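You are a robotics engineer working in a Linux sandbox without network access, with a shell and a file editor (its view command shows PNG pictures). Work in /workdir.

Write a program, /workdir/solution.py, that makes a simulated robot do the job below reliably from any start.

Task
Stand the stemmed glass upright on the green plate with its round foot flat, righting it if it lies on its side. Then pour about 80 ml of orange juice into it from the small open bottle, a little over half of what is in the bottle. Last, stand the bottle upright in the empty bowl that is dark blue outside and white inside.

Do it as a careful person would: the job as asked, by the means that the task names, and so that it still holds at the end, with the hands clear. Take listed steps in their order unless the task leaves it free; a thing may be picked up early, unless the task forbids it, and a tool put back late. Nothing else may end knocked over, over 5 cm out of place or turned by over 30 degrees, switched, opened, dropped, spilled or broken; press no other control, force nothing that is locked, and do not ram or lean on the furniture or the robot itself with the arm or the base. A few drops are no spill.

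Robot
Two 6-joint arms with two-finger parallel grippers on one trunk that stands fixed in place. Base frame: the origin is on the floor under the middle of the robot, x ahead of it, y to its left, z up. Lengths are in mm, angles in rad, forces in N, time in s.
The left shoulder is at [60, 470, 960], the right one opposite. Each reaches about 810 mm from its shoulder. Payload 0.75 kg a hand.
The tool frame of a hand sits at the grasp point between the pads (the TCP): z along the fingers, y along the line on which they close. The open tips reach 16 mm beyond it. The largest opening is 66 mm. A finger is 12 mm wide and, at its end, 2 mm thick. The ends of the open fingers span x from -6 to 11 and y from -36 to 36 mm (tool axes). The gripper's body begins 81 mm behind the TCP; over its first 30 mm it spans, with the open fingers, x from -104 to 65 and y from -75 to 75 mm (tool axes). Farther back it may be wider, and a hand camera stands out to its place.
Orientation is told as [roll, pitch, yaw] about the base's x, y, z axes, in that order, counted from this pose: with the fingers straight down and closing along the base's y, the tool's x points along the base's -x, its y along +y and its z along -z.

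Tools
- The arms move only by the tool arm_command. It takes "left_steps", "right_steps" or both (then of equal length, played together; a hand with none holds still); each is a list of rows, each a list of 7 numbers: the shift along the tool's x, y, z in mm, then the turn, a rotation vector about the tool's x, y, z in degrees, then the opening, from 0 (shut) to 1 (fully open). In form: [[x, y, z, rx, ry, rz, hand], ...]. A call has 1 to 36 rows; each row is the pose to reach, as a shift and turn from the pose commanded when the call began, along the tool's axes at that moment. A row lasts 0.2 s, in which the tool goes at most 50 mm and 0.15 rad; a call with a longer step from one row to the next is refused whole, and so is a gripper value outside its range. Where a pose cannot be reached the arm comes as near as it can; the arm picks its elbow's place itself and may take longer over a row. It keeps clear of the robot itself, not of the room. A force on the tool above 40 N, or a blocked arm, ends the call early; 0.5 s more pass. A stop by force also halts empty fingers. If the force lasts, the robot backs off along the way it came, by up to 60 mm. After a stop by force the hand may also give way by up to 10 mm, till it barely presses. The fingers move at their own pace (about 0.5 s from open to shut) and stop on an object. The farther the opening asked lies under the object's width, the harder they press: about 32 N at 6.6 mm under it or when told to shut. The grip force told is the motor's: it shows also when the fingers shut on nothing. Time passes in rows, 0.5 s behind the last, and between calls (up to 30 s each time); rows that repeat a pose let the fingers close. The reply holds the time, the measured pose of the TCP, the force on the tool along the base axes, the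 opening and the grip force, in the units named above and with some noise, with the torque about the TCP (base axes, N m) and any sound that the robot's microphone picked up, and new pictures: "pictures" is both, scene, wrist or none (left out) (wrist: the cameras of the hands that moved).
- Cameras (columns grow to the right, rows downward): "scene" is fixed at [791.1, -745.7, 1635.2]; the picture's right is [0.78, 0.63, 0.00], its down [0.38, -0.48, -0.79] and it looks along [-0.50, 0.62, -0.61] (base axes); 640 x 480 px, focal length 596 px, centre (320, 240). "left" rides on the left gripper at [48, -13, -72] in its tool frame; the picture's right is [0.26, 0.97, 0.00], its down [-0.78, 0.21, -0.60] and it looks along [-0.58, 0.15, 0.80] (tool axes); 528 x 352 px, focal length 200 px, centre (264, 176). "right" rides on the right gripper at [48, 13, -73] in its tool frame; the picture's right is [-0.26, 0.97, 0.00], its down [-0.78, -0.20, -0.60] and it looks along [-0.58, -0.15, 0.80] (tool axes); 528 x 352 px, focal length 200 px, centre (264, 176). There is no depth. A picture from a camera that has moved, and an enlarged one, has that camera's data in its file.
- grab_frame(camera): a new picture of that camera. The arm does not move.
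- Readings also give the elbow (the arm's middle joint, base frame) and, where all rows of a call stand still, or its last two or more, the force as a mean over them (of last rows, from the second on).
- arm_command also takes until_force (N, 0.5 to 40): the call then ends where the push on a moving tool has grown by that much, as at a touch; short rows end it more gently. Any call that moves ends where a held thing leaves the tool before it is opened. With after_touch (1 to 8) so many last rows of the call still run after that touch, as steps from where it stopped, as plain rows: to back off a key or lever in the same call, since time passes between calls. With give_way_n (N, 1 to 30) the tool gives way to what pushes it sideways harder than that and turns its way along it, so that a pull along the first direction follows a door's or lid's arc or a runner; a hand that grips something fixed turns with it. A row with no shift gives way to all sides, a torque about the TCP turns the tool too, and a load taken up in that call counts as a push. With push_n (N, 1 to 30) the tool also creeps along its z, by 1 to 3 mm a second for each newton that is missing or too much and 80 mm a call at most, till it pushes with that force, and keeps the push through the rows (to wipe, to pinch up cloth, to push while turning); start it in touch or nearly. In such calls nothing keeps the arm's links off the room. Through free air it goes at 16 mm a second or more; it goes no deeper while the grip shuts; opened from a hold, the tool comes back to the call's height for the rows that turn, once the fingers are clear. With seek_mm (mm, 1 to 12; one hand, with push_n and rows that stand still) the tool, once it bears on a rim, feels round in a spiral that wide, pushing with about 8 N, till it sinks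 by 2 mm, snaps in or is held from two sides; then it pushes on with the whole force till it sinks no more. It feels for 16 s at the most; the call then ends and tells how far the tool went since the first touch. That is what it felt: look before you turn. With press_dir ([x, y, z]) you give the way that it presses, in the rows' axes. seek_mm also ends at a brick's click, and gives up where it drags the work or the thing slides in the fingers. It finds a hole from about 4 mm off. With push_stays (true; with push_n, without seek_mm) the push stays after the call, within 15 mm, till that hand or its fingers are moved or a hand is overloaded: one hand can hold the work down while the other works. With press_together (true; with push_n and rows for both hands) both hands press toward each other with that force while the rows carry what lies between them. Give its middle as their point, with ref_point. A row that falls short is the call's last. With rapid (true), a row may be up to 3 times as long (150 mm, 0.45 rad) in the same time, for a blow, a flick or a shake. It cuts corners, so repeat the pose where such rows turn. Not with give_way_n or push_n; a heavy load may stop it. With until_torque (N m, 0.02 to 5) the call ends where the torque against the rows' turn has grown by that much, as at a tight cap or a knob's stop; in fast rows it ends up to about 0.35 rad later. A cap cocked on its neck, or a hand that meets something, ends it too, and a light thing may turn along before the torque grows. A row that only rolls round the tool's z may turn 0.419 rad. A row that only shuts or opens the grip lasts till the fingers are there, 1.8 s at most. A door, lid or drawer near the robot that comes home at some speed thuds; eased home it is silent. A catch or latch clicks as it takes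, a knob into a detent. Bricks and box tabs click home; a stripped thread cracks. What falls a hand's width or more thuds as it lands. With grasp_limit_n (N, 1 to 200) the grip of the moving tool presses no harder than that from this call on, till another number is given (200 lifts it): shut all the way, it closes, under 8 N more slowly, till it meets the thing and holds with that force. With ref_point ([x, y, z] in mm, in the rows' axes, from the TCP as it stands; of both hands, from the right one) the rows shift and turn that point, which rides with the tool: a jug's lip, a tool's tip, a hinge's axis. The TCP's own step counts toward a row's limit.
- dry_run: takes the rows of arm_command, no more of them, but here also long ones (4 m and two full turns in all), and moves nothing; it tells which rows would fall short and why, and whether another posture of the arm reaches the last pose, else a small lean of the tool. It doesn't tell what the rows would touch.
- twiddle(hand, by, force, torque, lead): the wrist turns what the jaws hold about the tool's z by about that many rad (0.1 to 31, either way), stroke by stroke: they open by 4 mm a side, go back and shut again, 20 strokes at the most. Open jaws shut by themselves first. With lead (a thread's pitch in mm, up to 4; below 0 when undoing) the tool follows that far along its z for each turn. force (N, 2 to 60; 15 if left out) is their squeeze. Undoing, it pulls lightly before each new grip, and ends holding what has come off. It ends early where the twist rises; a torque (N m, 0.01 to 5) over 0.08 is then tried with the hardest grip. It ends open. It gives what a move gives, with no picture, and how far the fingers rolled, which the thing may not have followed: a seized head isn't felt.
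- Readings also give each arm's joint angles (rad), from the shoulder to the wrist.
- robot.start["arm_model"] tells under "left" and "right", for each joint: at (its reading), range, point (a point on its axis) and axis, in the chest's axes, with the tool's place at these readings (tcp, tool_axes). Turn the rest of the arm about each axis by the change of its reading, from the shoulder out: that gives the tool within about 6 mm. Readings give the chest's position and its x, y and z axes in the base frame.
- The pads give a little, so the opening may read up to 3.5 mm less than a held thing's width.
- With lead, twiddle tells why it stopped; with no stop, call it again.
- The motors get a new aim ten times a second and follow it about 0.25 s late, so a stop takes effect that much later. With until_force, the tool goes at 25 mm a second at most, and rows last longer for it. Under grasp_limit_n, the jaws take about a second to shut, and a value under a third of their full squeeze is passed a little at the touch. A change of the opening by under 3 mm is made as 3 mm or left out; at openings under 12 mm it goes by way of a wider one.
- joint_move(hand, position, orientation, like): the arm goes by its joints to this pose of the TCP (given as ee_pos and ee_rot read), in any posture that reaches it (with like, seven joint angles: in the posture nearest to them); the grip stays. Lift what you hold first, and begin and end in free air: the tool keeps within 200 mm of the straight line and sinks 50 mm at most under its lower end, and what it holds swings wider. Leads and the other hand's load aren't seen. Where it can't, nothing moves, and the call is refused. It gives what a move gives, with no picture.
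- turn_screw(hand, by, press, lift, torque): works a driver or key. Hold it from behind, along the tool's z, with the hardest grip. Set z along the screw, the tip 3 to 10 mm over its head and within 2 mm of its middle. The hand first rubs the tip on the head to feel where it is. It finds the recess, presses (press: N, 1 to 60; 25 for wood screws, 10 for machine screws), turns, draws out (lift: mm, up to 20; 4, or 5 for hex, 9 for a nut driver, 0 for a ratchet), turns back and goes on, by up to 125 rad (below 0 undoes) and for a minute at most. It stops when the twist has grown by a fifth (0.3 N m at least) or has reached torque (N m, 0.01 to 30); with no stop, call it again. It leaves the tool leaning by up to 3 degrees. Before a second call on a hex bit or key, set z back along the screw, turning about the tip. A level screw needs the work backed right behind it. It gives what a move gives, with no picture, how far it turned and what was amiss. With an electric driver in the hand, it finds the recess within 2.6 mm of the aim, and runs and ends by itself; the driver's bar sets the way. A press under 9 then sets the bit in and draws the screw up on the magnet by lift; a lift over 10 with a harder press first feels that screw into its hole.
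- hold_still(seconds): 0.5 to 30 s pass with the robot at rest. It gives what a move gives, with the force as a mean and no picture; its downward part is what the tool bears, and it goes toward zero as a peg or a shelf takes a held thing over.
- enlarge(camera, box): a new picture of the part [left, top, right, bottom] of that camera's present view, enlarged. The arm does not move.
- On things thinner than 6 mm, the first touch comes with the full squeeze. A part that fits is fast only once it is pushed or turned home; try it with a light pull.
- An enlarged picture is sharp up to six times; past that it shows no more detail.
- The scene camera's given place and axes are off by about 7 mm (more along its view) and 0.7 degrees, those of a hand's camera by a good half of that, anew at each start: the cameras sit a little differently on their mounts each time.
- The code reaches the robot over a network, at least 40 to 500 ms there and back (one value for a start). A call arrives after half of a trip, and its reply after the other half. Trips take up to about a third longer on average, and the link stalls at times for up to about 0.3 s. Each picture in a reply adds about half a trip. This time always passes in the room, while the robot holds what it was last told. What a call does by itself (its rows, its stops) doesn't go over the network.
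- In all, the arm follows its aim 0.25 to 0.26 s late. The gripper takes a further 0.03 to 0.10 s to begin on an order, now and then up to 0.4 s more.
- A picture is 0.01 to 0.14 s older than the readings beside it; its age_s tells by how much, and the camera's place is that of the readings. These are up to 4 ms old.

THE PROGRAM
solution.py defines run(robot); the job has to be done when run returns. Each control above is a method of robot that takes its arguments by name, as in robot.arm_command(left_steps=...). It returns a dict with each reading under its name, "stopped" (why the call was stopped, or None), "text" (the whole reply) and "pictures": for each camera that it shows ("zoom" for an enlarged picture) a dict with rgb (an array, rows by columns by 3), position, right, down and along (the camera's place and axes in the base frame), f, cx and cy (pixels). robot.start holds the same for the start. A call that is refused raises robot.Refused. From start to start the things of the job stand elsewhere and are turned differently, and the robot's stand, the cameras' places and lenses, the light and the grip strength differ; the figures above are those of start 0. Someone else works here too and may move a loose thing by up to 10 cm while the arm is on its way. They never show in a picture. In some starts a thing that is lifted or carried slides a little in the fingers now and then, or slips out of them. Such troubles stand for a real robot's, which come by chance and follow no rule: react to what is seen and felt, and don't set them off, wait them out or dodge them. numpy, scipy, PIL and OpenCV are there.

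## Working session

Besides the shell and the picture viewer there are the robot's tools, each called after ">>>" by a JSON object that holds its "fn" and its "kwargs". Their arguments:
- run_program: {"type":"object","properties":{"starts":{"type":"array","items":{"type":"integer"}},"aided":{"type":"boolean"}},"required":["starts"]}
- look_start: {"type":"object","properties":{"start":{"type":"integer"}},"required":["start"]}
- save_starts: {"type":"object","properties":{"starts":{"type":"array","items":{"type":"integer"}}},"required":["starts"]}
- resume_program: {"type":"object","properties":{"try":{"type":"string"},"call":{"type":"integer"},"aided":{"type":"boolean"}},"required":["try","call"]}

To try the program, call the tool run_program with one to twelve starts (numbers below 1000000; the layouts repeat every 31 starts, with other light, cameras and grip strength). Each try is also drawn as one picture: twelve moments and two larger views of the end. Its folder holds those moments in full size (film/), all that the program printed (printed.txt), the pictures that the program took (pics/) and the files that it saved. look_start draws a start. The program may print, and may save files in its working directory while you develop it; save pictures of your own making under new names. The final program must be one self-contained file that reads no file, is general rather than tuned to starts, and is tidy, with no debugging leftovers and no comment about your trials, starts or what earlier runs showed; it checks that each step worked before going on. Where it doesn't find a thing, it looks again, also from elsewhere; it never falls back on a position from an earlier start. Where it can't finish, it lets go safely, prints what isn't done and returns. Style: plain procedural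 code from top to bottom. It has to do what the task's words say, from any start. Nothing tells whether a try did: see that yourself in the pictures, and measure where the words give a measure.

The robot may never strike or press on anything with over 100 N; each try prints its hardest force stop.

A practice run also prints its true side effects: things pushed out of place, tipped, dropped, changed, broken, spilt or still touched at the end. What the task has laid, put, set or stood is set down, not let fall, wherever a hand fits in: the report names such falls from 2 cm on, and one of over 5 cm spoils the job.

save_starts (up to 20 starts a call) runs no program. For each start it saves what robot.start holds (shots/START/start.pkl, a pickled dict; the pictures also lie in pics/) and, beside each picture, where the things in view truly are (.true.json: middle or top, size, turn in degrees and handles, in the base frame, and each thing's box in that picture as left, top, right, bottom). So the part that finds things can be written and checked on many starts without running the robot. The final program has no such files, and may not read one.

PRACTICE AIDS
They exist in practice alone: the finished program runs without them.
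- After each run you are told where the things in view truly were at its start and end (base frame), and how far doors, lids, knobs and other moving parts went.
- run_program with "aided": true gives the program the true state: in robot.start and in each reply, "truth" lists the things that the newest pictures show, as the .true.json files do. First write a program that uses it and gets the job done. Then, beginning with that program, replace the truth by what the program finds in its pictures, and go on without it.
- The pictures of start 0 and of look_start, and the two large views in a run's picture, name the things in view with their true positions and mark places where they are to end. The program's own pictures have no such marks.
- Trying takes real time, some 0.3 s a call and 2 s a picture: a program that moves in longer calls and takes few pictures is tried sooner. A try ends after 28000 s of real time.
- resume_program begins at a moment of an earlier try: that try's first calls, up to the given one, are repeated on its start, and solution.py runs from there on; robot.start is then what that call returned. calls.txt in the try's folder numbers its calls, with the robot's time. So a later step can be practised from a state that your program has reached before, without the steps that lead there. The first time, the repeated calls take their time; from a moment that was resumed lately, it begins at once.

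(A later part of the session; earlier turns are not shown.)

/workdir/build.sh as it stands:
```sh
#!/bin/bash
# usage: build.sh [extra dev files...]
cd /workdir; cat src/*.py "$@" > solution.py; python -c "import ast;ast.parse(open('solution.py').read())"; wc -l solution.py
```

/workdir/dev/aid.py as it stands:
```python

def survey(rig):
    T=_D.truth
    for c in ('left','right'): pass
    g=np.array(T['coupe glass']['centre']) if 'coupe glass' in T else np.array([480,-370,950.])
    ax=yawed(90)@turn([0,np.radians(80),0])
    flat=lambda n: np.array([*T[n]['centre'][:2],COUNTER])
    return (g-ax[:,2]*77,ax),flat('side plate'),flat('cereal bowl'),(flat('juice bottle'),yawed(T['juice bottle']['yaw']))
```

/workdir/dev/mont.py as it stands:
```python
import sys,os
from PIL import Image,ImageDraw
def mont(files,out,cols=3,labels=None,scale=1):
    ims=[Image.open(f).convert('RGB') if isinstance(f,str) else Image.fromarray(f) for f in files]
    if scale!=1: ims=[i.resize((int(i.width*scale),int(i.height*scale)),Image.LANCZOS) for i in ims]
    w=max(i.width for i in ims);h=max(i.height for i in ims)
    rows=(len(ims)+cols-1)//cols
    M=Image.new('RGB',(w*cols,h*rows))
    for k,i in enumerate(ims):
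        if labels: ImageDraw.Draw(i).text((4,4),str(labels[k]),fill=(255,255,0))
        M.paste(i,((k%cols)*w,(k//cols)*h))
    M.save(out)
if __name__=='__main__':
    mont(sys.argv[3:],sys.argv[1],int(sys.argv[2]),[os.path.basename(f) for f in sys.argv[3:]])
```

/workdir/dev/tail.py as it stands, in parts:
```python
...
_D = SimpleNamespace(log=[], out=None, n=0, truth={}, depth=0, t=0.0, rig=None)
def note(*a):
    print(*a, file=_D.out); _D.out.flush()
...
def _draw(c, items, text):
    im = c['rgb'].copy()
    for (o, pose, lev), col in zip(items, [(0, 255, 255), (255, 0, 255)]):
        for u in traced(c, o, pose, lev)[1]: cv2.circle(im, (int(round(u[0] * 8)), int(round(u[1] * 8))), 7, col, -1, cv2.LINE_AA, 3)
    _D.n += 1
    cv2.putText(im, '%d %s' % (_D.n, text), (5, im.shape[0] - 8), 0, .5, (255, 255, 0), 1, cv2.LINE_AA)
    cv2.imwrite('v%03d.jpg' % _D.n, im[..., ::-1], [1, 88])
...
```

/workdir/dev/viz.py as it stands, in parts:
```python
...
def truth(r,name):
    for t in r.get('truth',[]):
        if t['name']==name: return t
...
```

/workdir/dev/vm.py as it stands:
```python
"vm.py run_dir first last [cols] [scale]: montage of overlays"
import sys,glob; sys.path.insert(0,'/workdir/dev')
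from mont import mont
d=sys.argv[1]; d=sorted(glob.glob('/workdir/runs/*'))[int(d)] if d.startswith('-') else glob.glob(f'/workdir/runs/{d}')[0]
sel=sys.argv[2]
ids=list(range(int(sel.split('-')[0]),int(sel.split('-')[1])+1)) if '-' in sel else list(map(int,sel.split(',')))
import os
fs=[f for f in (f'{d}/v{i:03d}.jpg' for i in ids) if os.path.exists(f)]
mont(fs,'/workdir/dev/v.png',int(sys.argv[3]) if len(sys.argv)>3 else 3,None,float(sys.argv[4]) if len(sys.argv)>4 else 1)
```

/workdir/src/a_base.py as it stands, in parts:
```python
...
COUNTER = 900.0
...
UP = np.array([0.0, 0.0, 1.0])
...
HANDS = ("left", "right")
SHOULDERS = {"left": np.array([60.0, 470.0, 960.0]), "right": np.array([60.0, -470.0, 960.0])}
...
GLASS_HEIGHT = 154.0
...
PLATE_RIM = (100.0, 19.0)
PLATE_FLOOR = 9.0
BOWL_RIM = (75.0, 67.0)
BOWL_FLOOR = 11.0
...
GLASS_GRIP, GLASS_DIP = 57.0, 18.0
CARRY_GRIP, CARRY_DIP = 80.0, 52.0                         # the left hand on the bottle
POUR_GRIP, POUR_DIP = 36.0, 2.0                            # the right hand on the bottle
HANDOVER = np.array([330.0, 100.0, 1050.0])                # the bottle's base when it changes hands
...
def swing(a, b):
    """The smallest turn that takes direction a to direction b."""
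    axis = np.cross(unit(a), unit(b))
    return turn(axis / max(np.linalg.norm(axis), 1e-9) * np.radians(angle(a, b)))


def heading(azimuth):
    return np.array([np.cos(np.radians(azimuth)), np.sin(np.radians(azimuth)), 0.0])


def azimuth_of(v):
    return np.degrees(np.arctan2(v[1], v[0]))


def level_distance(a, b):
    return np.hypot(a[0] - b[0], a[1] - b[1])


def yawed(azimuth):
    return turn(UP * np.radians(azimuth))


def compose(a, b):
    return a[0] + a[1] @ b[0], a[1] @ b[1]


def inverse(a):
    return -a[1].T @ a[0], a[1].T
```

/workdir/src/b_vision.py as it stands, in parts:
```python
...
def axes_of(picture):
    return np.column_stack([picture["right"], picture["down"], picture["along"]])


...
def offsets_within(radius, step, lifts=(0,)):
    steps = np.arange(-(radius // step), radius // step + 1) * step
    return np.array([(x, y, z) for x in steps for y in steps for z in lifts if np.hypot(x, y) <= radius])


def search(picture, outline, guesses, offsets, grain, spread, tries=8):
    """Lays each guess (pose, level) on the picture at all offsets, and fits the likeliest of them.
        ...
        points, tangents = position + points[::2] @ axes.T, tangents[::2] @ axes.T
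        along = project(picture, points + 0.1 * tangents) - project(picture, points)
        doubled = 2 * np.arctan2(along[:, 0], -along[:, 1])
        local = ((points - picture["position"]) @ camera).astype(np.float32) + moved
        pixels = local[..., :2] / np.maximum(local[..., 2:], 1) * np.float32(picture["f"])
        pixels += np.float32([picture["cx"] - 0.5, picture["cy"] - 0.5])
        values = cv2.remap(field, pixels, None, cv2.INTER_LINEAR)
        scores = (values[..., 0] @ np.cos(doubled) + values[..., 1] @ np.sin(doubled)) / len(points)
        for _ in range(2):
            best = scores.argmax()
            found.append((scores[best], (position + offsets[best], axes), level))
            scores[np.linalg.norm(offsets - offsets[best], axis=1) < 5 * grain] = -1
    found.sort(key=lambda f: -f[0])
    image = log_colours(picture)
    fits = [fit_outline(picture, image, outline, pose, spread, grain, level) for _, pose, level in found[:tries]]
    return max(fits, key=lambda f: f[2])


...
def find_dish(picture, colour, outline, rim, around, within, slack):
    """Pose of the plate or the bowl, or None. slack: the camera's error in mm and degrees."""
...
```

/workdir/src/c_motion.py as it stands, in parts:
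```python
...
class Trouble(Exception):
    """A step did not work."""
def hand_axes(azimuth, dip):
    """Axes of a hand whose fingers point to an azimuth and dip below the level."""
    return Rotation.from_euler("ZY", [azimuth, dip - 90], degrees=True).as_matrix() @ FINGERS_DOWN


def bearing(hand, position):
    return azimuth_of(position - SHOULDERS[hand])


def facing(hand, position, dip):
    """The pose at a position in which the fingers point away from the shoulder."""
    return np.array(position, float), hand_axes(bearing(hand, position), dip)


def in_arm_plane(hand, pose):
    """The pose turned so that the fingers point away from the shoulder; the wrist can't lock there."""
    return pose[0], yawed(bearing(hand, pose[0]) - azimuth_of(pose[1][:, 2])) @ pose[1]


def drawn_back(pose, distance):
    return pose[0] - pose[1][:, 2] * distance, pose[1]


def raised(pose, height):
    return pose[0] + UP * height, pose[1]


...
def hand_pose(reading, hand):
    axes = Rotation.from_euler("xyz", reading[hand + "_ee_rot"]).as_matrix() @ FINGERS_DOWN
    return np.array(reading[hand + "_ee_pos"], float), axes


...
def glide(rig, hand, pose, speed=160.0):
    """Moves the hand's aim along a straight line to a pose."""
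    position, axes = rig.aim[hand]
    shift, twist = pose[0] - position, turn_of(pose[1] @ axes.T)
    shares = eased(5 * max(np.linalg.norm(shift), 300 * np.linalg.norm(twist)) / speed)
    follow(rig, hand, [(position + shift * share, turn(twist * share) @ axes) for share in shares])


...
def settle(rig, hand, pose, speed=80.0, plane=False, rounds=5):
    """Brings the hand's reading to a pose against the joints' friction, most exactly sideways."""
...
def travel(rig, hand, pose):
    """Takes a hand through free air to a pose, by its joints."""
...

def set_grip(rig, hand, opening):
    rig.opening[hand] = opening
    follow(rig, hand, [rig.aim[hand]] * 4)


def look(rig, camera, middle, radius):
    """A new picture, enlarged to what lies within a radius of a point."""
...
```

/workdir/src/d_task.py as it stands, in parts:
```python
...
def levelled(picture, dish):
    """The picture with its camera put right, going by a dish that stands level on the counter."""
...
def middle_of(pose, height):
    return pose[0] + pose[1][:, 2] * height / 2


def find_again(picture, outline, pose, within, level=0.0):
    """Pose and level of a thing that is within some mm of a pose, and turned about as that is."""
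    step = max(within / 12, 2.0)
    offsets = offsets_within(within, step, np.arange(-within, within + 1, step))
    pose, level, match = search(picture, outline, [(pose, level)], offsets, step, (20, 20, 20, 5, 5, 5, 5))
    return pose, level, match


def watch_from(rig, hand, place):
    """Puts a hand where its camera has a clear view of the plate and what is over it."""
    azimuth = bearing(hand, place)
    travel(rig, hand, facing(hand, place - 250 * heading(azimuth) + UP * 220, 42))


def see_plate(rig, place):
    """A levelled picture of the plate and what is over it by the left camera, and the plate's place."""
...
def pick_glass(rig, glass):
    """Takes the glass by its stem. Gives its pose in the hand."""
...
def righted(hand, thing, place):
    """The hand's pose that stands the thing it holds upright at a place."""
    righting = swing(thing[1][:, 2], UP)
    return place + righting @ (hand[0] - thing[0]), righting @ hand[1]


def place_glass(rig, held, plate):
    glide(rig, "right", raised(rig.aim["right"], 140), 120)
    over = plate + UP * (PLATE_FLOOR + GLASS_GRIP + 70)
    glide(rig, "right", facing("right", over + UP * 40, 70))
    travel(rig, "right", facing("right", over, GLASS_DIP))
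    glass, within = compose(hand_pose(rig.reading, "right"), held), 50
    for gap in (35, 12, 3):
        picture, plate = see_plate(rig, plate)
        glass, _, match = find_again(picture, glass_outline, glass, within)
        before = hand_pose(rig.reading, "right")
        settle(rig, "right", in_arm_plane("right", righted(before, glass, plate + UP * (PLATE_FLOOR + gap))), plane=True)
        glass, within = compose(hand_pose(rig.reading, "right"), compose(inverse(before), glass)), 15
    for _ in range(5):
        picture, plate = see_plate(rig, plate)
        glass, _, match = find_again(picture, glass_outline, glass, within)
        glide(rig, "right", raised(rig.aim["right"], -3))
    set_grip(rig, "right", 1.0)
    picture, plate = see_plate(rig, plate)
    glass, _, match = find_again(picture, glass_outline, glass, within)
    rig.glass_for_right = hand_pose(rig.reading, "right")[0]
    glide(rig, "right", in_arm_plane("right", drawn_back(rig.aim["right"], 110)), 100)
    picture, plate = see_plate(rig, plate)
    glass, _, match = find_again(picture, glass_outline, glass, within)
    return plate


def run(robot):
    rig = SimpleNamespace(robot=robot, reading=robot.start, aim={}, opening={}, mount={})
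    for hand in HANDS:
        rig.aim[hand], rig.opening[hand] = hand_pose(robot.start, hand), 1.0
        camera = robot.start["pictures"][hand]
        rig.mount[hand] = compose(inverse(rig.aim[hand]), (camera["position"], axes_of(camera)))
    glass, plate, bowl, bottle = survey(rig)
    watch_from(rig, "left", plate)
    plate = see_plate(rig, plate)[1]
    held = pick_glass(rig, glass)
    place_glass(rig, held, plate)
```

View /workdir/dev/v.png

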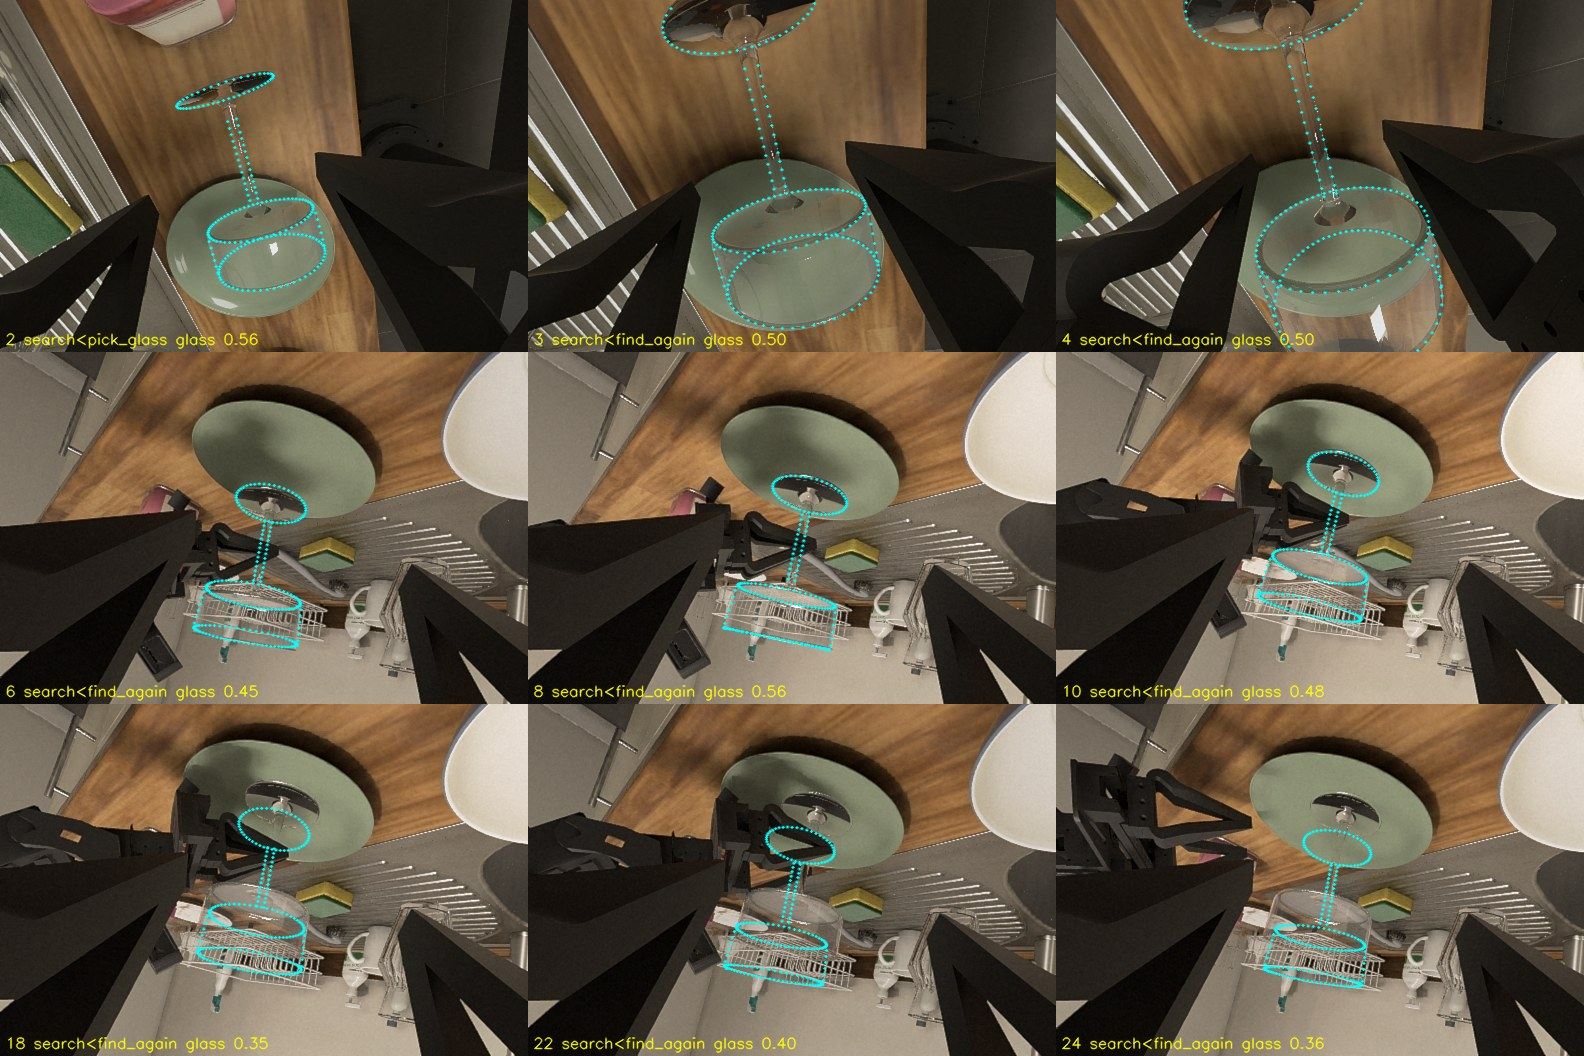

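```bash
cd /workdir; python - <<'E'
s=open('src/a_base.py').read()
s=s.replace("PLATE_FLOOR = 9.0","PLATE_FLOOR = 6.0")
open('src/a_base.py','w').write(s)
s=open('src/b_vision.py').read()
s=s.replace("        for _ in range(2):\n            best = scores.argmax()","        for _ in range(max(2, tries // len(guesses))):\n            best = scores.argmax()")
s=s.replace("axis=1) < 5 * grain] = -1","axis=1) < 3 * grain] = -1")
open('src/b_vision.py','w').write(s)
s=open('src/c_motion.py').read()
s=s.replace('''def set_grip(''','''def touch_down(rig, hand):
    """Lowers a hand in small steps till what it holds bears on something, so that the hand stays behind."""
    play = 27
    stalled = 0
    for _ in range(16):
        height = hand_pose(rig.reading, hand)[0][2]
        glide(rig, hand, raised(rig.aim[hand], -3))
        sunk = height - hand_pose(rig.reading, hand)[0][2]
        if sunk > 2:
            play, stalled = 4.5, 0
        else:
            stalled += 3 - sunk
        if stalled >= play:
            return
    raise Trouble("nothing was felt under the thing in the hand")


def set_grip(''')
open('src/c_motion.py','w').write(s)
s=open('src/d_task.py').read()
i=s.index('def place_glass')
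s=s[:i]+'''def place_glass(rig, held, plate):
    glide(rig, "right", raised(rig.aim["right"], 140), 120)
    over = plate + UP * (PLATE_FLOOR + GLASS_GRIP + 85)
    glide(rig, "right", facing("right", over + UP * 30, 70))
    travel(rig, "right", facing("right", over, GLASS_DIP))
    glass, within = compose(hand_pose(rig.reading, "right"), held), 50
    for gap in (32, 8):
        picture, plate = see_plate(rig, plate)
        glass, _, match = find_again(picture, glass_outline, glass, within)
        before = hand_pose(rig.reading, "right")
        settle(rig, "right", in_arm_plane("right", righted(before, glass, plate + UP * (PLATE_FLOOR + gap))), plane=True)
        glass, within = compose(hand_pose(rig.reading, "right"), compose(inverse(before), glass)), 12
    touch_down(rig, "right")
    set_grip(rig, "right", 1.0)
    rig.right_error = hand_pose(rig.reading, "right")[0] - (plate + UP * (PLATE_FLOOR + GLASS_GRIP))
    glide(rig, "right", in_arm_plane("right", drawn_back(rig.aim["right"], 120)), 100)
    rest(rig, "right")
    picture, plate = see_plate(rig, plate)
    glass, _, match = find_again(picture, glass_outline, (plate + UP * PLATE_FLOOR, np.eye(3)), 12)
    return plate


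def rest(rig, hand):
    travel(rig, hand, facing(hand, SHOULDERS[hand] + [170, -230 * np.sign(SHOULDERS[hand][1]), 200], 10 if hand == "right" else 60))


# ---------------------------------------------------------------- the bottle

def squared(bottle, azimuth):
    """The same pose of the square bottle, with its x axis as near to an azimuth as can be."""
    return bottle[0], bottle[1] @ yawed(90 * round((azimuth - azimuth_of(bottle[1][:, 0])) / 90))


def bottle_grasp(bottle, height, dip):
    return compose(bottle, (UP * height, hand_axes(0, dip)))


def close_on_bottle(rig, hand, bottle, height, dip):
    """Leads the open fingers round the bottle by sight and shuts them. Gives its pose in the hand."""
    for distance in (75, 35):
        pose = drawn_back(bottle_grasp(bottle, height, dip), distance)
        glide(rig, hand, pose, 120)
        settle(rig, hand, pose, rounds=3)
        bottle, level, match = find_again(look(rig, hand, middle_of(bottle, 127), 80), bottle_outline, bottle, 10, rig.level)
    settle(rig, hand, bottle_grasp(bottle, height, dip), 60)
    set_grip(rig, hand, 0.0)
    picture = look(rig, hand, middle_of(bottle, 127), 80)
    bottle, level, match = find_again(picture, bottle_outline, bottle, 10, rig.level)
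    return compose(inverse(hand_pose(rig.reading, hand)), bottle)


def pick_bottle(rig, bottle):
    bottle = squared(bottle, bearing("left", bottle[0]))
    travel(rig, "left", raised(drawn_back(bottle_grasp(bottle, CARRY_GRIP, CARRY_DIP), 110), 50))
    picture = look(rig, "left", middle_of(bottle, 127), 130)
    guesses = [((bottle[0], yawed(a)), level) for a in range(0, 90, 10) for level in (60, 70, 80)]
    found, rig.level, match = search(picture, bottle_outline, guesses, offsets_within(50, 3, (-15, 0, 15)), 3, (20, 20, 20, 4, 4, 8, 5))
    bottle = squared(found, azimuth_of(bottle[1][:, 0]))
    held = close_on_bottle(rig, "left", bottle, CARRY_GRIP, CARRY_DIP)
    glide(rig, "left", raised(rig.aim["left"], 160), 100)
    return held


def hand_over(rig, giver, held, height, dip):
    """Passes the bottle to the other hand. Gives its pose in that hand."""
    taker = "right" if giver == "left" else "left"
    azimuths = {"left": -39.0, "right": 51.0}
    glide(rig, giver, compose((HANDOVER, yawed(azimuths[giver])), inverse(held)), 130)
    bottle = squared(compose(hand_pose(rig.reading, giver), held), azimuths[taker])
    travel(rig, taker, drawn_back(bottle_grasp(bottle, height, dip), 140))
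    bottle, level, match = find_again(look(rig, taker, middle_of(bottle, 127), 120), bottle_outline, bottle, 45, rig.level)
    held = close_on_bottle(rig, taker, bottle, height, dip)
    set_grip(rig, giver, 1.0)
    glide(rig, giver, drawn_back(rig.aim[giver], 120), 100)
    rest(rig, giver)
    bottle = compose(hand_pose(rig.reading, taker), held)
    bottle, level, match = find_again(look(rig, taker, middle_of(bottle, 127), 80), bottle_outline, bottle, 10, rig.level)
    return compose(inverse(hand_pose(rig.reading, taker)), bottle)


def pour(rig, held, plate):
    glass = plate + rig.right_error + UP * PLATE_FLOOR
    azimuth = bearing("right", glass) + np.degrees(np.arcsin(105 / level_distance(glass, SHOULDERS["right"])))
    place = glass + 105 * heading(azimuth + 90) + UP * (GLASS_HEIGHT + 38 - POUR_GRIP)
    pose = compose((place, yawed(azimuth)), inverse(held))
    glide(rig, "right", raised(pose, 50), 130)
    glide(rig, "right", pose, 80)
    settle(rig, "right", pose)
    watch_from(rig, "left", plate)
    picture, plate = see_plate(rig, plate)
    bottle, level, match = find_again(picture, bottle_outline, (place - rig.right_error, yawed(azimuth)), 30, rig.level)
    experiment(rig, held, plate, bottle)
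    rest(rig, "left")
    glide(rig, "right", raised(rig.aim["right"], 50), 80)


def place_bottle(rig, held, bowl):
    azimuth = bearing("left", bowl)
    over = (bowl + UP * (BOWL_RIM[1] + 60) - 60 * heading(azimuth), yawed(azimuth))
    glide(rig, "left", compose(over, inverse(held)), 130)
    for back, gap in ((0, 100), (0, 40), (0, 8)):
        picture = look(rig, "left", bowl + UP * 80, 200)
        found = find_dish(picture, whiteness, bowl_outline, BOWL_RIM, bowl, 60, (25, 5))
        before = hand_pose(rig.reading, "left")
        bottle, level, match = find_again(picture, bottle_outline, compose(before, held), 8, rig.level)
        if found is not None:
            bowl, axis = found[0], found[1][:, 2]
        righting = swing(bottle[1][:, 2], axis)
        settle(rig, "left", (bowl + axis * (BOWL_FLOOR + gap) + righting @ (before[0] - bottle[0]), righting @ before[1]))
    touch_down(rig, "left")
    set_grip(rig, "left", 1.0)
    glide(rig, "left", drawn_back(rig.aim["left"], 110), 80)
    look(rig, "left", bowl + UP * 80, 120)
    rest(rig, "left")


def run(robot):
    rig = SimpleNamespace(robot=robot, reading=robot.start, aim={}, opening={}, mount={})
    for hand in HANDS:
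        rig.aim[hand], rig.opening[hand] = hand_pose(robot.start, hand), 1.0
        camera = robot.start["pictures"][hand]
        rig.mount[hand] = compose(inverse(rig.aim[hand]), (camera["position"], axes_of(camera)))
    glass, plate, bowl, bottle = survey(rig)
    watch_from(rig, "left", plate)
    plate = see_plate(rig, plate)[1]
    held = pick_glass(rig, glass)
    plate = place_glass(rig, held, plate)
    held = pick_bottle(rig, bottle)
    held = hand_over(rig, "left", held, POUR_GRIP, POUR_DIP)
    pour(rig, held, plate)
    held = hand_over(rig, "right", held, CARRY_GRIP, 45)
    place_bottle(rig, held, bowl)
'''
open('src/d_task.py','w').write(s)
E
cat > dev/exp1.py <<'E'

def experiment(rig, held, plate, bottle):
    up=rig.aim['right']
    def levels():
        b=compose(hand_pose(rig.reading,'right'),held)
        pic=look(rig,'right',middle_of(b,127),80)
        r=search(pic,bottle_outline,[(b,l) for l in range(10,90,4)],offsets_within(2,2),2,(3,3,3,2,2,2,4))
        pic,_=levelled(look(rig,'left',middle_of(bottle,127),80),(np.zeros(3)+[0,0,COUNTER],np.eye(3)))
        r=search(pic,bottle_outline,[(bottle,l) for l in range(10,90,4)],offsets_within(24,3,range(-24,25,3)),3,(20,20,20,4,4,4,4))
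    levels()
    for deg in (60,66,72,76,80):
        glide(rig,'right',(up[0],up[1]@yawed(deg-10)),160)
        glide(rig,'right',(up[0],up[1]@yawed(deg)),40)
        pic=look(rig,'left',plate+UP*170,150); _draw(pic,[],'tilt %d a'%deg)
        note('  tilt',deg,_D.truth.get('juice bottle'))
        rig.reading=rig.robot.hold_still(seconds=3)
        pic=look(rig,'left',plate+UP*170,150); _draw(pic,[],'tilt %d b'%deg)
        glide(rig,'right',up,160)
        levels()
E
./build.sh dev/tail.py dev/aid.py dev/exp1.py
```

```text
839 solution.py
```

>>> {"fn": "run_program", "kwargs": {"starts": [0], "aided": true}}

```text
start 0: the program ran to its end; ended at 209 s after 129 calls; force stops 0; side effects: bottle is still touched; picture: runs/011_start0/film.png
truly, at the start (base frame, mm): coupe glass middle [467.0, -332.0, 948.0], turned -160.0 degrees; side plate middle [456.0, -103.0, 910.0], turned 75.0 degrees; juice bottle middle [449.0, 324.0, 964.0], turned 115.0 degrees; cereal bowl middle [493.0, 145.0, 934.0], turned -136.0 degrees; lid middle [480.0, -480.0, 1007.0], turned -90.0 degrees; tea tin middle [480.0, -480.0, 956.0], turned -90.0 degrees; bottle cap middle [570.0, 290.0, 908.0], turned -90.0 degrees
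truly, at the end (base frame, mm): coupe glass middle [457.0, -103.0, 983.0], turned -155.0 degrees; side plate middle [456.0, -103.0, 910.0], turned 75.0 degrees; juice bottle middle [444.0, 181.0, 1085.0], turned 145.0 degrees; cereal bowl middle [493.0, 145.0, 934.0], turned -136.0 degrees; bottle cap middle [570.0, 290.0, 908.0], turned -90.0 degrees; lid middle [480.0, -480.0, 1007.0], turned -90.0 degrees; spray rocker middle [797.0, 16.0, 1151.0], turned to 0.0 degrees (shut 12.0, open 0.0); tea tin middle [480.0, -480.0, 956.0], turned -90.0 degrees; spray head middle [813.0, 4.0, 1139.0], slid to -0.0 (shut 0.0, open 150.0); cocktail strainer middle [776.0, 184.0, 785.0], turned -78.0 degrees; jam spoon middle [774.0, 117.0, 764.0], turned -169.0 degrees
truly, parts that move: spray head slides from 0 (shut) to 150 (open) mm: -0 at the start, -0 to -0 on the way, -0 at the end; top drawer slides from 0 (shut) to 475 (open) mm: 0 at the start, 0 to 0 on the way, 0 at the end; toaster browning dial turns from 0 (shut) to 250 (open) degrees: 100 at the start, 100 to 100 on the way, 100 at the end; spray rocker turns from 12 (shut) to 0 (open) degrees: 0 at the start, 0 to 0 on the way, 0 at the end
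UnboundLocalError: cannot access local variable 'axis' where it is not associated with a value
```

```bash
cd /workdir; for d in $(ls -d runs/* | tail -1); do echo $d; cat $d/dbg.txt | tail -n +18| grep -v 'dish plate' | cut -c1-230; done
```

```text
runs/011_start0
   v8 search<find_again search glass [455.5 -99.4 936.8] tilt 1.9 az 137 yaw 44.5 level 0.0 match 0.48 (0.3s)
#18 26.9 settle<place_glass r at [448.9 -93.2 981.6] err [-1.8  0.5 -5. ] [-0.7  0.5  0.1] F [1. 2. 6.] w 5.8 32.1 q4,5 0.01 -0.45  
#19 27.9 settle<place_glass r at [450.2 -95.6 978.7] err [-1.8  0.8 -4.5] [-0.5  0.5  0.2] F [ 1. -0.  4.] w 5.8 31.9 q4,5 0.00 -0.46  
#20 28.9 touch_down<place_glass r at [450.8 -96.2 975.4] err [-1.2  0.2 -4.8] [-0.6  0.7  0.2] F [0. 2. 6.] w 5.8 31.9 q4,5 -0.00 -0.46  
#21 29.9 touch_down<place_glass r at [450.7 -96.3 972.4] err [-1.3  0.1 -4.8] [-0.6  0.7  0.2] F [1. 2. 6.] w 5.8 31.9 q4,5 -0.00 -0.47  
#22 30.9 touch_down<place_glass r at [451.1 -96.3 970.6] err [-0.9  0.1 -3.6] [-0.5  0.5  0.1] F [1. 3. 7.] w 5.8 31.9 q4,5 -0.01 -0.48  
#23 31.9 touch_down<place_glass r at [451.5 -95.9 970.4] err [-0.5  0.5 -0.8] [-0.2  0.2  0.1] F [-1.  1.  7.] w 5.8 31.9 q4,5 -0.01 -0.50  
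#24 32.9 touch_down<place_glass r at [451.7 -95.6 970.3] err [-0.3  0.8  2.1] [ 0.1 -0.1  0.3] F [1. 1. 9.] w 5.8 32.0 q4,5 -0.01 -0.51  
#25 35.5 set_grip<place_glass r at [451.6 -95.6 970.3] err [-0.4  0.8  2.1] [-0.  -0.2  0.2] F [1. 1. 1.] w 65.8 0.1 q4,5 -0.01 -0.51  
#26 38.3 place_glass r at [ 369.2 -175.   988.1] err [  0.9   1.1 -12.4] [-1.3  1.   0.3] F [ 9. 10. -9.] w 65.8 0.2 q4,5 -0.01 -0.51  
#27 40.0 rest<place_glass r at [ 232.7 -237.8 1156. ] err [ 2.7  2.2 -4. ] [-0.7  0.3 -0.3] F [6. 8. 5.] w 65.8 0.0 q4,5 -0.03 0.22  
   v10 search<find_again search glass [ 464.  -107.2  900.6] tilt 2.3 az -21 yaw 0.1 level 0.0 match 0.44 (0.3s)
#29 42.5 pick_bottle l at [ 418.2  385.3 1110.8] err [-2.2 -0.1 -5.9] [0.5 0.9 0.1] F [-13.  -3.  -9.] w 65.9 0.1 q4,5 0.62 1.38  
   v11 search<pick_bottle search bottle [444.4 326.4 894.6] tilt 2.1 az -7 yaw 21.9 level 71.4 match 0.48 (0.7s)
#31 45.3 close_on_bottle<pick_bottle l at [ 431.9  370.8 1034.2] err [-0.4  2.2 -0.3] [0.4 0.2 0. ] F [2. 1. 7.] w 65.9 0.1 q4,5 0.65 1.21  
   v12 search<find_again search bottle [447.8 323.7 894.7] tilt 0.2 az 63 yaw 23.5 level 70.4 match 0.61 (0.4s)
#33 47.2 close_on_bottle<pick_bottle l at [ 439.2  346.  1002. ] err [-0.2  2.1 -0.2] [ 0.2  0.3 -0.1] F [2. 2. 7.] w 65.9 0.0 q4,5 0.70 1.03  
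   v13 search<find_again search bottle [447.9 323.2 894.4] tilt 0.3 az -38 yaw 23.3 level 70.9 match 0.49 (0.3s)
#35 49.5 settle<close_on_bottle l at [447.9 322.1 974.2] err [-0.6  1.3 -0.5] [ 0.3  0.1 -0.1] F [1. 2. 7.] w 65.9 0.1 q4,5 0.73 0.92  
#36 51.1 set_grip<close_on_bottle l at [447.8 321.2 973.5] err [-0.7  0.4 -1.2] [-0.   0.2 -0.2] F [0. 1. 7.] w 47.4 32.4 q4,5 0.74 0.92  
   v14 search<find_again search bottle [448.2 322.5 895.4] tilt 0.5 az -66 yaw 23.9 level 70.4 match 0.55 (0.3s)
#38 54.9 pick_bottle l at [ 452.3  321.8 1114.1] err [  3.8   1.  -20.6] [ 0.6  2.8 -0.2] F [ -2.  -0. -11.] w 47.4 32.1 q4,5 0.58 1.34  
#39 58.9 hand_over l at [ 329.2  101.6 1118.7] err [-0.4  2.5 -9.5] [ 0.9  0.8 -0.3] F [ -7.  14. -12.] w 47.4 31.8 q4,5 -0.23 1.01  
#40 60.8 hand_over r at [ 241.9   -9.4 1073.1] err [ 1.4 -4.2 -7.9] [-1.2  0.8  0.1] F [ -1. -12.   1.] w 65.8 0.0 q4,5 0.81 -0.73  
   v15 search<find_again search bottle [ 328.7  136.6 1029.9] tilt 1.1 az -58 yaw 58.8 level 72.1 match 0.58 (0.5s)
#42 63.7 close_on_bottle<hand_over r at [ 288.1   70.8 1058.9] err [-2.1 -1.  -9. ] [-0.9  0.2 -0.1] F [ -6. -14.  -0.] w 65.8 0.1 q4,5 0.41 -0.58  
#43 64.7 settle<close_on_bottle r at [ 291.3   72.2 1064.5] err [ -1.1  -0.7 -12.4] [-1.4  0.5 -0.1] F [ -5. -11.  -2.] w 65.8 0.0 q4,5 0.40 -0.57  
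#44 65.7 settle<close_on_bottle r at [ 291.3   72.4 1064.6] err [ -0.   -0.1 -15.7] [-1.7  0.7  0.1] F [-2. -5. -0.] w 65.8 0.0 q4,5 0.40 -0.57  
#45 66.7 settle<close_on_bottle r at [ 291.4   72.6 1065.2] err [  1.1   0.6 -18.4] [-2.   0.9  0. ] F [-2. -2. -1.] w 65.8 0.1 q4,5 0.40 -0.57  
   v16 search<find_again search bottle [ 337.8  142.9 1017.5] tilt 0.8 az -34 yaw 60.2 level 75.8 match 0.39 (0.3s)
#47 68.8 close_on_bottle<hand_over r at [ 319.3  111.6 1045.5] err [-1.6 -0.6 -9.2] [-1.   0.5 -0.1] F [ -8. -15.   0.] w 65.8 0.0 q4,5 0.31 -0.50  
#48 69.8 settle<close_on_bottle r at [ 320.5  112.5 1048.8] err [ -2.1  -0.3 -15.1] [-1.5  0.7 -0.1] F [ -5. -11.   0.] w 65.8 0.0 q4,5 0.30 -0.50  
#49 70.8 settle<close_on_bottle r at [ 321.7  112.9 1051.6] err [ -1.3   0.4 -18.3] [-1.7  0.7  0.1] F [-5. -9. -2.] w 65.8 0.1 q4,5 0.29 -0.50  
   v17 search<find_again search bottle [ 348.6  139.6 1020. ] tilt 1.9 az -50 yaw 52.0 level 72.1 match 0.32 (0.3s)
#51 73.3 settle<close_on_bottle r at [ 351.   137.1 1063.4] err [  0.3  -1.1 -10.9] [-1.1  0.7  0.2] F [ -6. -18.   2.] w 65.8 0.0 q4,5 0.69 -0.49  
#52 74.5 settle<close_on_bottle r at [ 350.1  138.  1059.9] err [ 1.1 -1.8 -7. ] [-0.6  0.8 -0.1] F [ -6. -19.   3.] w 65.8 0.0 q4,5 0.70 -0.50  
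#53 75.5 settle<close_on_bottle r at [ 348.7  139.6 1057.1] err [ 0.4 -0.8 -5.9] [-0.5  0.4 -0.1] F [-4. -8.  4.] w 65.8 0.1 q4,5 0.69 -0.50  
#54 77.1 set_grip<close_on_bottle r at [ 348.3  139.9 1056.7] err [-0.  -0.5 -6.3] [-0.5  0.5 -0.1] F [ -7. -20.   0.] w 39.4 32.6 q4,5 0.70 -0.50  
   v18 search<find_again search bottle [ 352.7  135.7 1008.9] tilt 0.7 az 128 yaw 49.7 level 66.8 match 0.32 (0.3s)
#56 79.6 set_grip<hand_over l at [ 337.5  107.2 1121.3] err [ 7.9  8.1 -6.9] [1.1 0.6 1.2] F [ 3.  9. -4.] w 64.6 0.1 q4,5 -0.25 1.02  
#57 82.4 hand_over l at [ 275.6  140.6 1205.2] err [  3.4  -6.3 -16.8] [ 2.2  1.2 -0.2] F [  2.   0. -11.] w 65.9 0.0 q4,5 -0.27 1.34  
#58 83.7 rest<hand_over l at [ 232.6  235.6 1154.9] err [ 2.6 -4.4 -5.1] [ 1.   0.6 -0.1] F [ 5. -9.  8.] w 65.9 0.1 q4,5 -0.00 1.33  
   v19 search<find_again search bottle [ 349.9  134.7 1005.4] tilt 0.9 az 141 yaw 53.7 level 66.0 match 0.32 (0.3s)
#60 87.5 pour r at [ 367.1  -21.3 1142.5] err [  3.5   7.7 -24. ] [-2.1  1.6  0.1] F [ 8. 16. -3.] w 39.4 32.1 q4,5 0.19 -0.27  
#61 89.3 pour r at [ 363.2  -28.3 1111.8] err [-0.4  0.7 -4.7] [-0.8  0.8  0.2] F [-0.  1.  5.] w 39.4 32.2 q4,5 0.12 -0.42  
#62 90.3 settle<pour r at [ 364.6  -29.  1114.4] err [ 0.6  0.6 -6.7] [-1.1  0.6 -0. ] F [0. 1. 4.] w 39.4 31.7 q4,5 0.13 -0.44  
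#63 91.8 watch_from<pour l at [ 314.3  107.5 1116.8] err [-0.5  2.9 -3.2] [0.7 0.5 0.2] F [-2.  4.  2.] w 65.9 0.1 q4,5 0.00 0.70  
   v21 search<find_again search bottle [ 407.8  -57.4 1035.3] tilt 12.3 az 74 yaw 44.0 level 77.0 match 0.27 (0.4s)
   v22 search<levels search bottle [ 364.   -36.6 1066.6] tilt 0.4 az 71 yaw 52.6 level 42.1 match 0.23 (0.3s)
   v23 search<levels search bottle [ 420.6  -83.1 1018.4] tilt 10.2 az 88 yaw 42.6 level 24.4 match 0.26 (0.8s)
#67 97.2 experiment<pour r at [ 364.2  -28.9 1113.3] err [ 0.2  0.7 -7.8] [-0.7  0.9  0. ] F [0. 1. 1.] w 39.4 31.6 q4,5 0.12 -0.45  
#68 100.2 experiment<pour r at [ 364.2  -29.  1112.9] err [ 0.2  0.6 -8.2] [-0.8  0.6 -0. ] F [ 0. -0.  1.] w 39.4 32.2 q4,5 0.12 -0.45  
  tilt 60 {'name': 'juice bottle', 'centre': [384.0, -98.0, 1139.0], 'size': [49.0, 48.0, 128.0], 'yaw': 136.0, 'tilt': 61, 'foot_top_z': [1085.0, 1193.0]}
#72 108.1 experiment<pour r at [ 364.4  -29.1 1111.4] err [ 0.4  0.5 -9.7] [-1.   0.9 -0. ] F [-1. -3. -1.] w 39.4 31.7 q4,5 0.12 -0.45  
   v26 search<levels search bottle [ 366.1  -36.  1063.8] tilt 0.8 az 142 yaw 52.5 level 50.2 match 0.21 (0.3s)
   v27 search<levels search bottle [ 419.6  -79.  1020.5] tilt 18.9 az 77 yaw 36.9 level 84.3 match 0.29 (0.8s)
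#75 113.3 experiment<pour r at [ 363.9  -28.5 1110.7] err [ -0.1   1.1 -10.4] [-1.1  0.8  0. ] F [-5. -5. -3.] w 39.4 31.8 q4,5 0.12 -0.45  
#76 116.3 experiment<pour r at [ 364.7  -29.4 1111.4] err [ 0.7  0.2 -9.7] [-1.   0.7 -0.2] F [-1. -1.  1.] w 39.4 31.4 q4,5 0.13 -0.46  
  tilt 66 {'name': 'juice bottle', 'centre': [386.0, -100.0, 1132.0], 'size': [49.0, 48.0, 128.0], 'yaw': 134.0, 'tilt': 67, 'foot_top_z': [1083.0, 1181.0]}
#80 124.4 experiment<pour r at [ 364.9  -29.  1109.7] err [  0.9   0.6 -11.4] [-1.2  0.8 -0.2] F [-1. -2. -3.] w 39.4 31.8 q4,5 0.13 -0.45  
   v30 search<levels search bottle [ 368.1  -34.2 1060.6] tilt 2.1 az 86 yaw 53.7 level 56.6 match 0.27 (0.3s)
   v31 search<levels search bottle [ 426.9  -93.2 1014.3] tilt 18.8 az 77 yaw 35.1 level 88.1 match 0.28 (0.7s)
#83 129.7 experiment<pour r at [ 364.8  -28.8 1109.4] err [  0.8   0.8 -11.7] [-1.1  1.  -0.1] F [-1. -1.  1.] w 39.4 31.6 q4,5 0.13 -0.45  
#84 132.7 experiment<pour r at [ 364.8  -28.7 1109.4] err [  0.8   0.9 -11.7] [-1.2  0.9 -0.1] F [-0. -2.  0.] w 39.4 31.3 q4,5 0.13 -0.45  
  tilt 72 {'name': 'juice bottle', 'centre': [388.0, -101.0, 1125.0], 'size': [49.0, 48.0, 128.0], 'yaw': 130.0, 'tilt': 73, 'foot_top_z': [1081.0, 1169.0]}
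#88 141.2 experiment<pour r at [ 364.4  -28.3 1109.1] err [  0.4   1.3 -12. ] [-1.1  1.1  0.1] F [0. 0. 0.] w 39.4 31.5 q4,5 0.12 -0.45  
   v34 search<levels search bottle [ 360.2  -36.3 1060.9] tilt 1.3 az -54 yaw 54.4 level 24.5 match 0.23 (0.3s)
   v35 search<levels search bottle [ 395.1  -48.9 1030.5] tilt 15.9 az 21 yaw 43.3 level 23.9 match 0.26 (0.8s)
#91 146.7 experiment<pour r at [ 364.6  -28.3 1108.9] err [  0.6   1.3 -12.2] [-1.3  0.9 -0.1] F [ 0. -1.  0.] w 39.4 31.2 q4,5 0.13 -0.45  
#92 149.7 experiment<pour r at [ 364.6  -28.3 1109. ] err [  0.6   1.3 -12.1] [-1.2  0.8 -0.1] F [-1. -3. -2.] w 39.2 32.0 q4,5 0.13 -0.45  
  tilt 76 {'name': 'juice bottle', 'centre': [388.0, -102.0, 1121.0], 'size': [49.0, 48.0, 128.0], 'yaw': 126.0, 'tilt': 77, 'foot_top_z': [1081.0, 1161.0]}
#96 158.4 experiment<pour r at [ 364.9  -28.6 1108.8] err [  0.9   1.  -12.3] [-1.4  0.9 -0.1] F [ 1. -1. -1.] w 39.2 31.5 q4,5 0.13 -0.45  
   v38 search<levels search bottle [ 366.9  -35.8 1061.9] tilt 1.3 az 160 yaw 53.0 level 49.1 match 0.22 (0.3s)
   v39 search<levels search bottle [ 419.6  -90.4 1021.9] tilt 20.7 az 93 yaw 41.4 level 21.8 match 0.28 (0.7s)
#99 164.2 experiment<pour r at [ 364.1  -28.  1108.8] err [  0.1   1.6 -12.3] [-1.2  1.1  0.1] F [0. 1. 1.] w 39.2 32.2 q4,5 0.12 -0.45  
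#100 167.2 experiment<pour r at [ 364.9  -28.3 1108.5] err [  0.9   1.3 -12.6] [-1.2  1.  -0.1] F [-0. -2.  1.] w 39.2 31.6 q4,5 0.13 -0.45  
  tilt 80 {'name': 'juice bottle', 'centre': [389.0, -102.0, 1116.0], 'size': [49.0, 48.0, 128.0], 'yaw': 118.0, 'tilt': 81, 'foot_top_z': [1081.0, 1152.0]}
#104 176.1 experiment<pour r at [ 364.4  -27.9 1108.7] err [  0.4   1.7 -12.4] [-1.1  1.2 -0. ] F [-1. -1. -2.] w 39.2 30.8 q4,5 0.12 -0.45  
   v42 search<levels search bottle [ 364.6  -37.2 1059.3] tilt 2.4 az 64 yaw 52.1 level 51.5 match 0.37 (0.3s)
   v43 search<levels search bottle [ 401.   -55.7 1038.5] tilt 25.0 az 98 yaw 37.6 level 71.1 match 0.28 (0.8s)
#107 178.9 rest<pour l at [ 232.   236.3 1151.9] err [ 2.  -3.7 -8.1] [ 1.   0.8 -0.1] F [ 3. -7.  1.] w 65.9 0.0 q4,5 0.00 1.33  
#108 180.8 pour r at [ 367.   -24.  1141.6] err [  3.    5.6 -29.5] [-2.7  2.   0. ] F [  1.   1. -10.] w 39.0 31.7 q4,5 0.18 -0.29  
#109 183.6 hand_over r at [ 327.8  106.4 1084.6] err [ -0.2  -0.4 -12.6] [-1.3  0.9  0.2] F [ -4. -17.   0.] w 39.2 31.4 q4,5 0.87 -0.50  
#110 184.8 hand_over l at [ 254.5  168.3 1208.7] err [-0.2  3.6 -7.6] [ 1.2  0.9 -0.2] F [ -3.  10. -10.] w 65.9 0.2 q4,5 -0.35 1.20  
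   v44 search<find_again search bottle [ 324.5   58.2 1045.8] tilt 10.0 az 137 yaw 50.3 level 73.2 match 0.47 (0.5s)
#112 187.2 close_on_bottle<hand_over l at [ 268.1  108.2 1167.9] err [0.6 0.9 0.3] [0.1 0.4 0. ] F [1. 1. 7.] w 65.9 0.1 q4,5 -0.60 0.85  
   v45 search<find_again search bottle [ 319.4   62.9 1053.6] tilt 9.4 az 147 yaw 47.1 level 70.7 match 0.38 (0.4s)
#114 189.2 close_on_bottle<hand_over l at [ 285.7   91.2 1144.8] err [-1.5  2.3 -8.2] [1.1 0.7 0.3] F [-7. 12. -8.] w 65.9 0.1 q4,5 -0.56 0.79  
#115 190.2 settle<close_on_bottle l at [ 287.2   88.7 1150.5] err [ -1.6   2.1 -10.7] [1.1 0.8 0.1] F [-5.  9. -7.] w 65.9 0.1 q4,5 -0.56 0.77  
   v46 search<find_again search bottle [ 326.4   62.1 1062.6] tilt 5.9 az 178 yaw 43.0 level 68.4 match 0.37 (0.4s)
#117 192.8 settle<close_on_bottle l at [ 319.2   64.5 1149.6] err [-0.5  4.1 -3.3] [0.8 0.  0.1] F [-11.  22. -10.] w 65.3 0.1 q4,5 -0.39 0.81  
#118 194.0 settle<close_on_bottle l at [ 319.6   64.2 1148. ] err [0.9 5.9 2.6] [ 0.4 -0.3  0.1] F [-8. 16.  2.] w 65.1 0.1 q4,5 -0.38 0.81  
#119 195.0 settle<close_on_bottle l at [ 320.6   63.8 1146.7] err [3.3 7.3 7.2] [-0.1 -0.4  0.7] F [-2. 14.  7.] w 65.0 0.0 q4,5 -0.39 0.81  
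#120 196.0 settle<close_on_bottle l at [ 319.9   63.  1140.9] err [5.  7.8 6. ] [-0.2 -0.7  1. ] F [-0. 11.  9.] w 64.6 0.1 q4,5 -0.39 0.81  
#121 197.0 settle<close_on_bottle l at [ 319.    62.7 1140.1] err [5.9 8.1 3.9] [-0.2 -0.6  0.9] F [-2. 19.  0.] w 64.6 0.1 q4,5 -0.38 0.81  
#122 198.6 set_grip<close_on_bottle l at [ 317.8   60.6 1135.6] err [ 4.7  6.  -0.6] [ 0.4 -0.3  0.6] F [-5. 15.  0.] w 47.8 32.3 q4,5 -0.38 0.81  
   v47 search<find_again search bottle [ 323.7   63.8 1071.1] tilt 3.5 az -122 yaw 38.4 level 68.0 match 0.35 (0.3s)
#124 200.6 set_grip<hand_over r at [ 336.3  103.2 1083.7] err [  8.3  -3.6 -13.5] [-0.2  2.1 -1.2] F [ -1. -15.  -0.] w 65.9 0.0 q4,5 0.89 -0.52  
#125 203.4 hand_over r at [ 251.9   21.  1080.4] err [  1.3   5.8 -20.4] [-2.3  0.6 -0. ] F [ 4. 16. -3.] w 65.9 0.0 q4,5 0.89 -0.69  
#126 205.3 rest<hand_over r at [ 231.2 -237.4 1156.4] err [ 1.2  2.6 -3.6] [-0.4  0.4  0.2] F [6. 9. 5.] w 65.9 0.0 q4,5 0.01 0.21  
   v48 search<find_again search bottle [ 311.1   60.4 1062.4] tilt 3.6 az -66 yaw 43.0 level 68.2 match 0.41 (0.3s)
#128 209.0 place_bottle l at [ 445.9  178.  1083.7] err [ 0.4 -1.8 -9.9] [ 0.9  1.4 -0.2] F [ 6. -6.  6.] w 47.7 32.4 q4,5 -0.06 0.55  
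   v49 find_dish<place_bottle no dish
   v50 search<find_again search bottle [ 444.1  180.9 1017. ] tilt 1.9 az -43 yaw 53.8 level 75.7 match 0.40 (0.3s)
Traceback (most recent call last):
  File "solution.py", line 808, in run
    try: _run(_Proxy(robot))
         ~~~~^^^^^^^^^^^^^^^
  File "solution.py", line 735, in run
    place_bottle(rig, held, bowl)
    ~~~~~~~~~~~~^^^^^^^^^^^^^^^^^
  File "solution.py", line 711, in place_bottle
    righting = swing(bottle[1][:, 2], axis)
                                      ^^^^
UnboundLocalError: cannot access local variable 'axis' where it is not associated with a value
```

```bash
cd /workdir; python dev/vm.py -1 11-22
```

```text
(no output)
```

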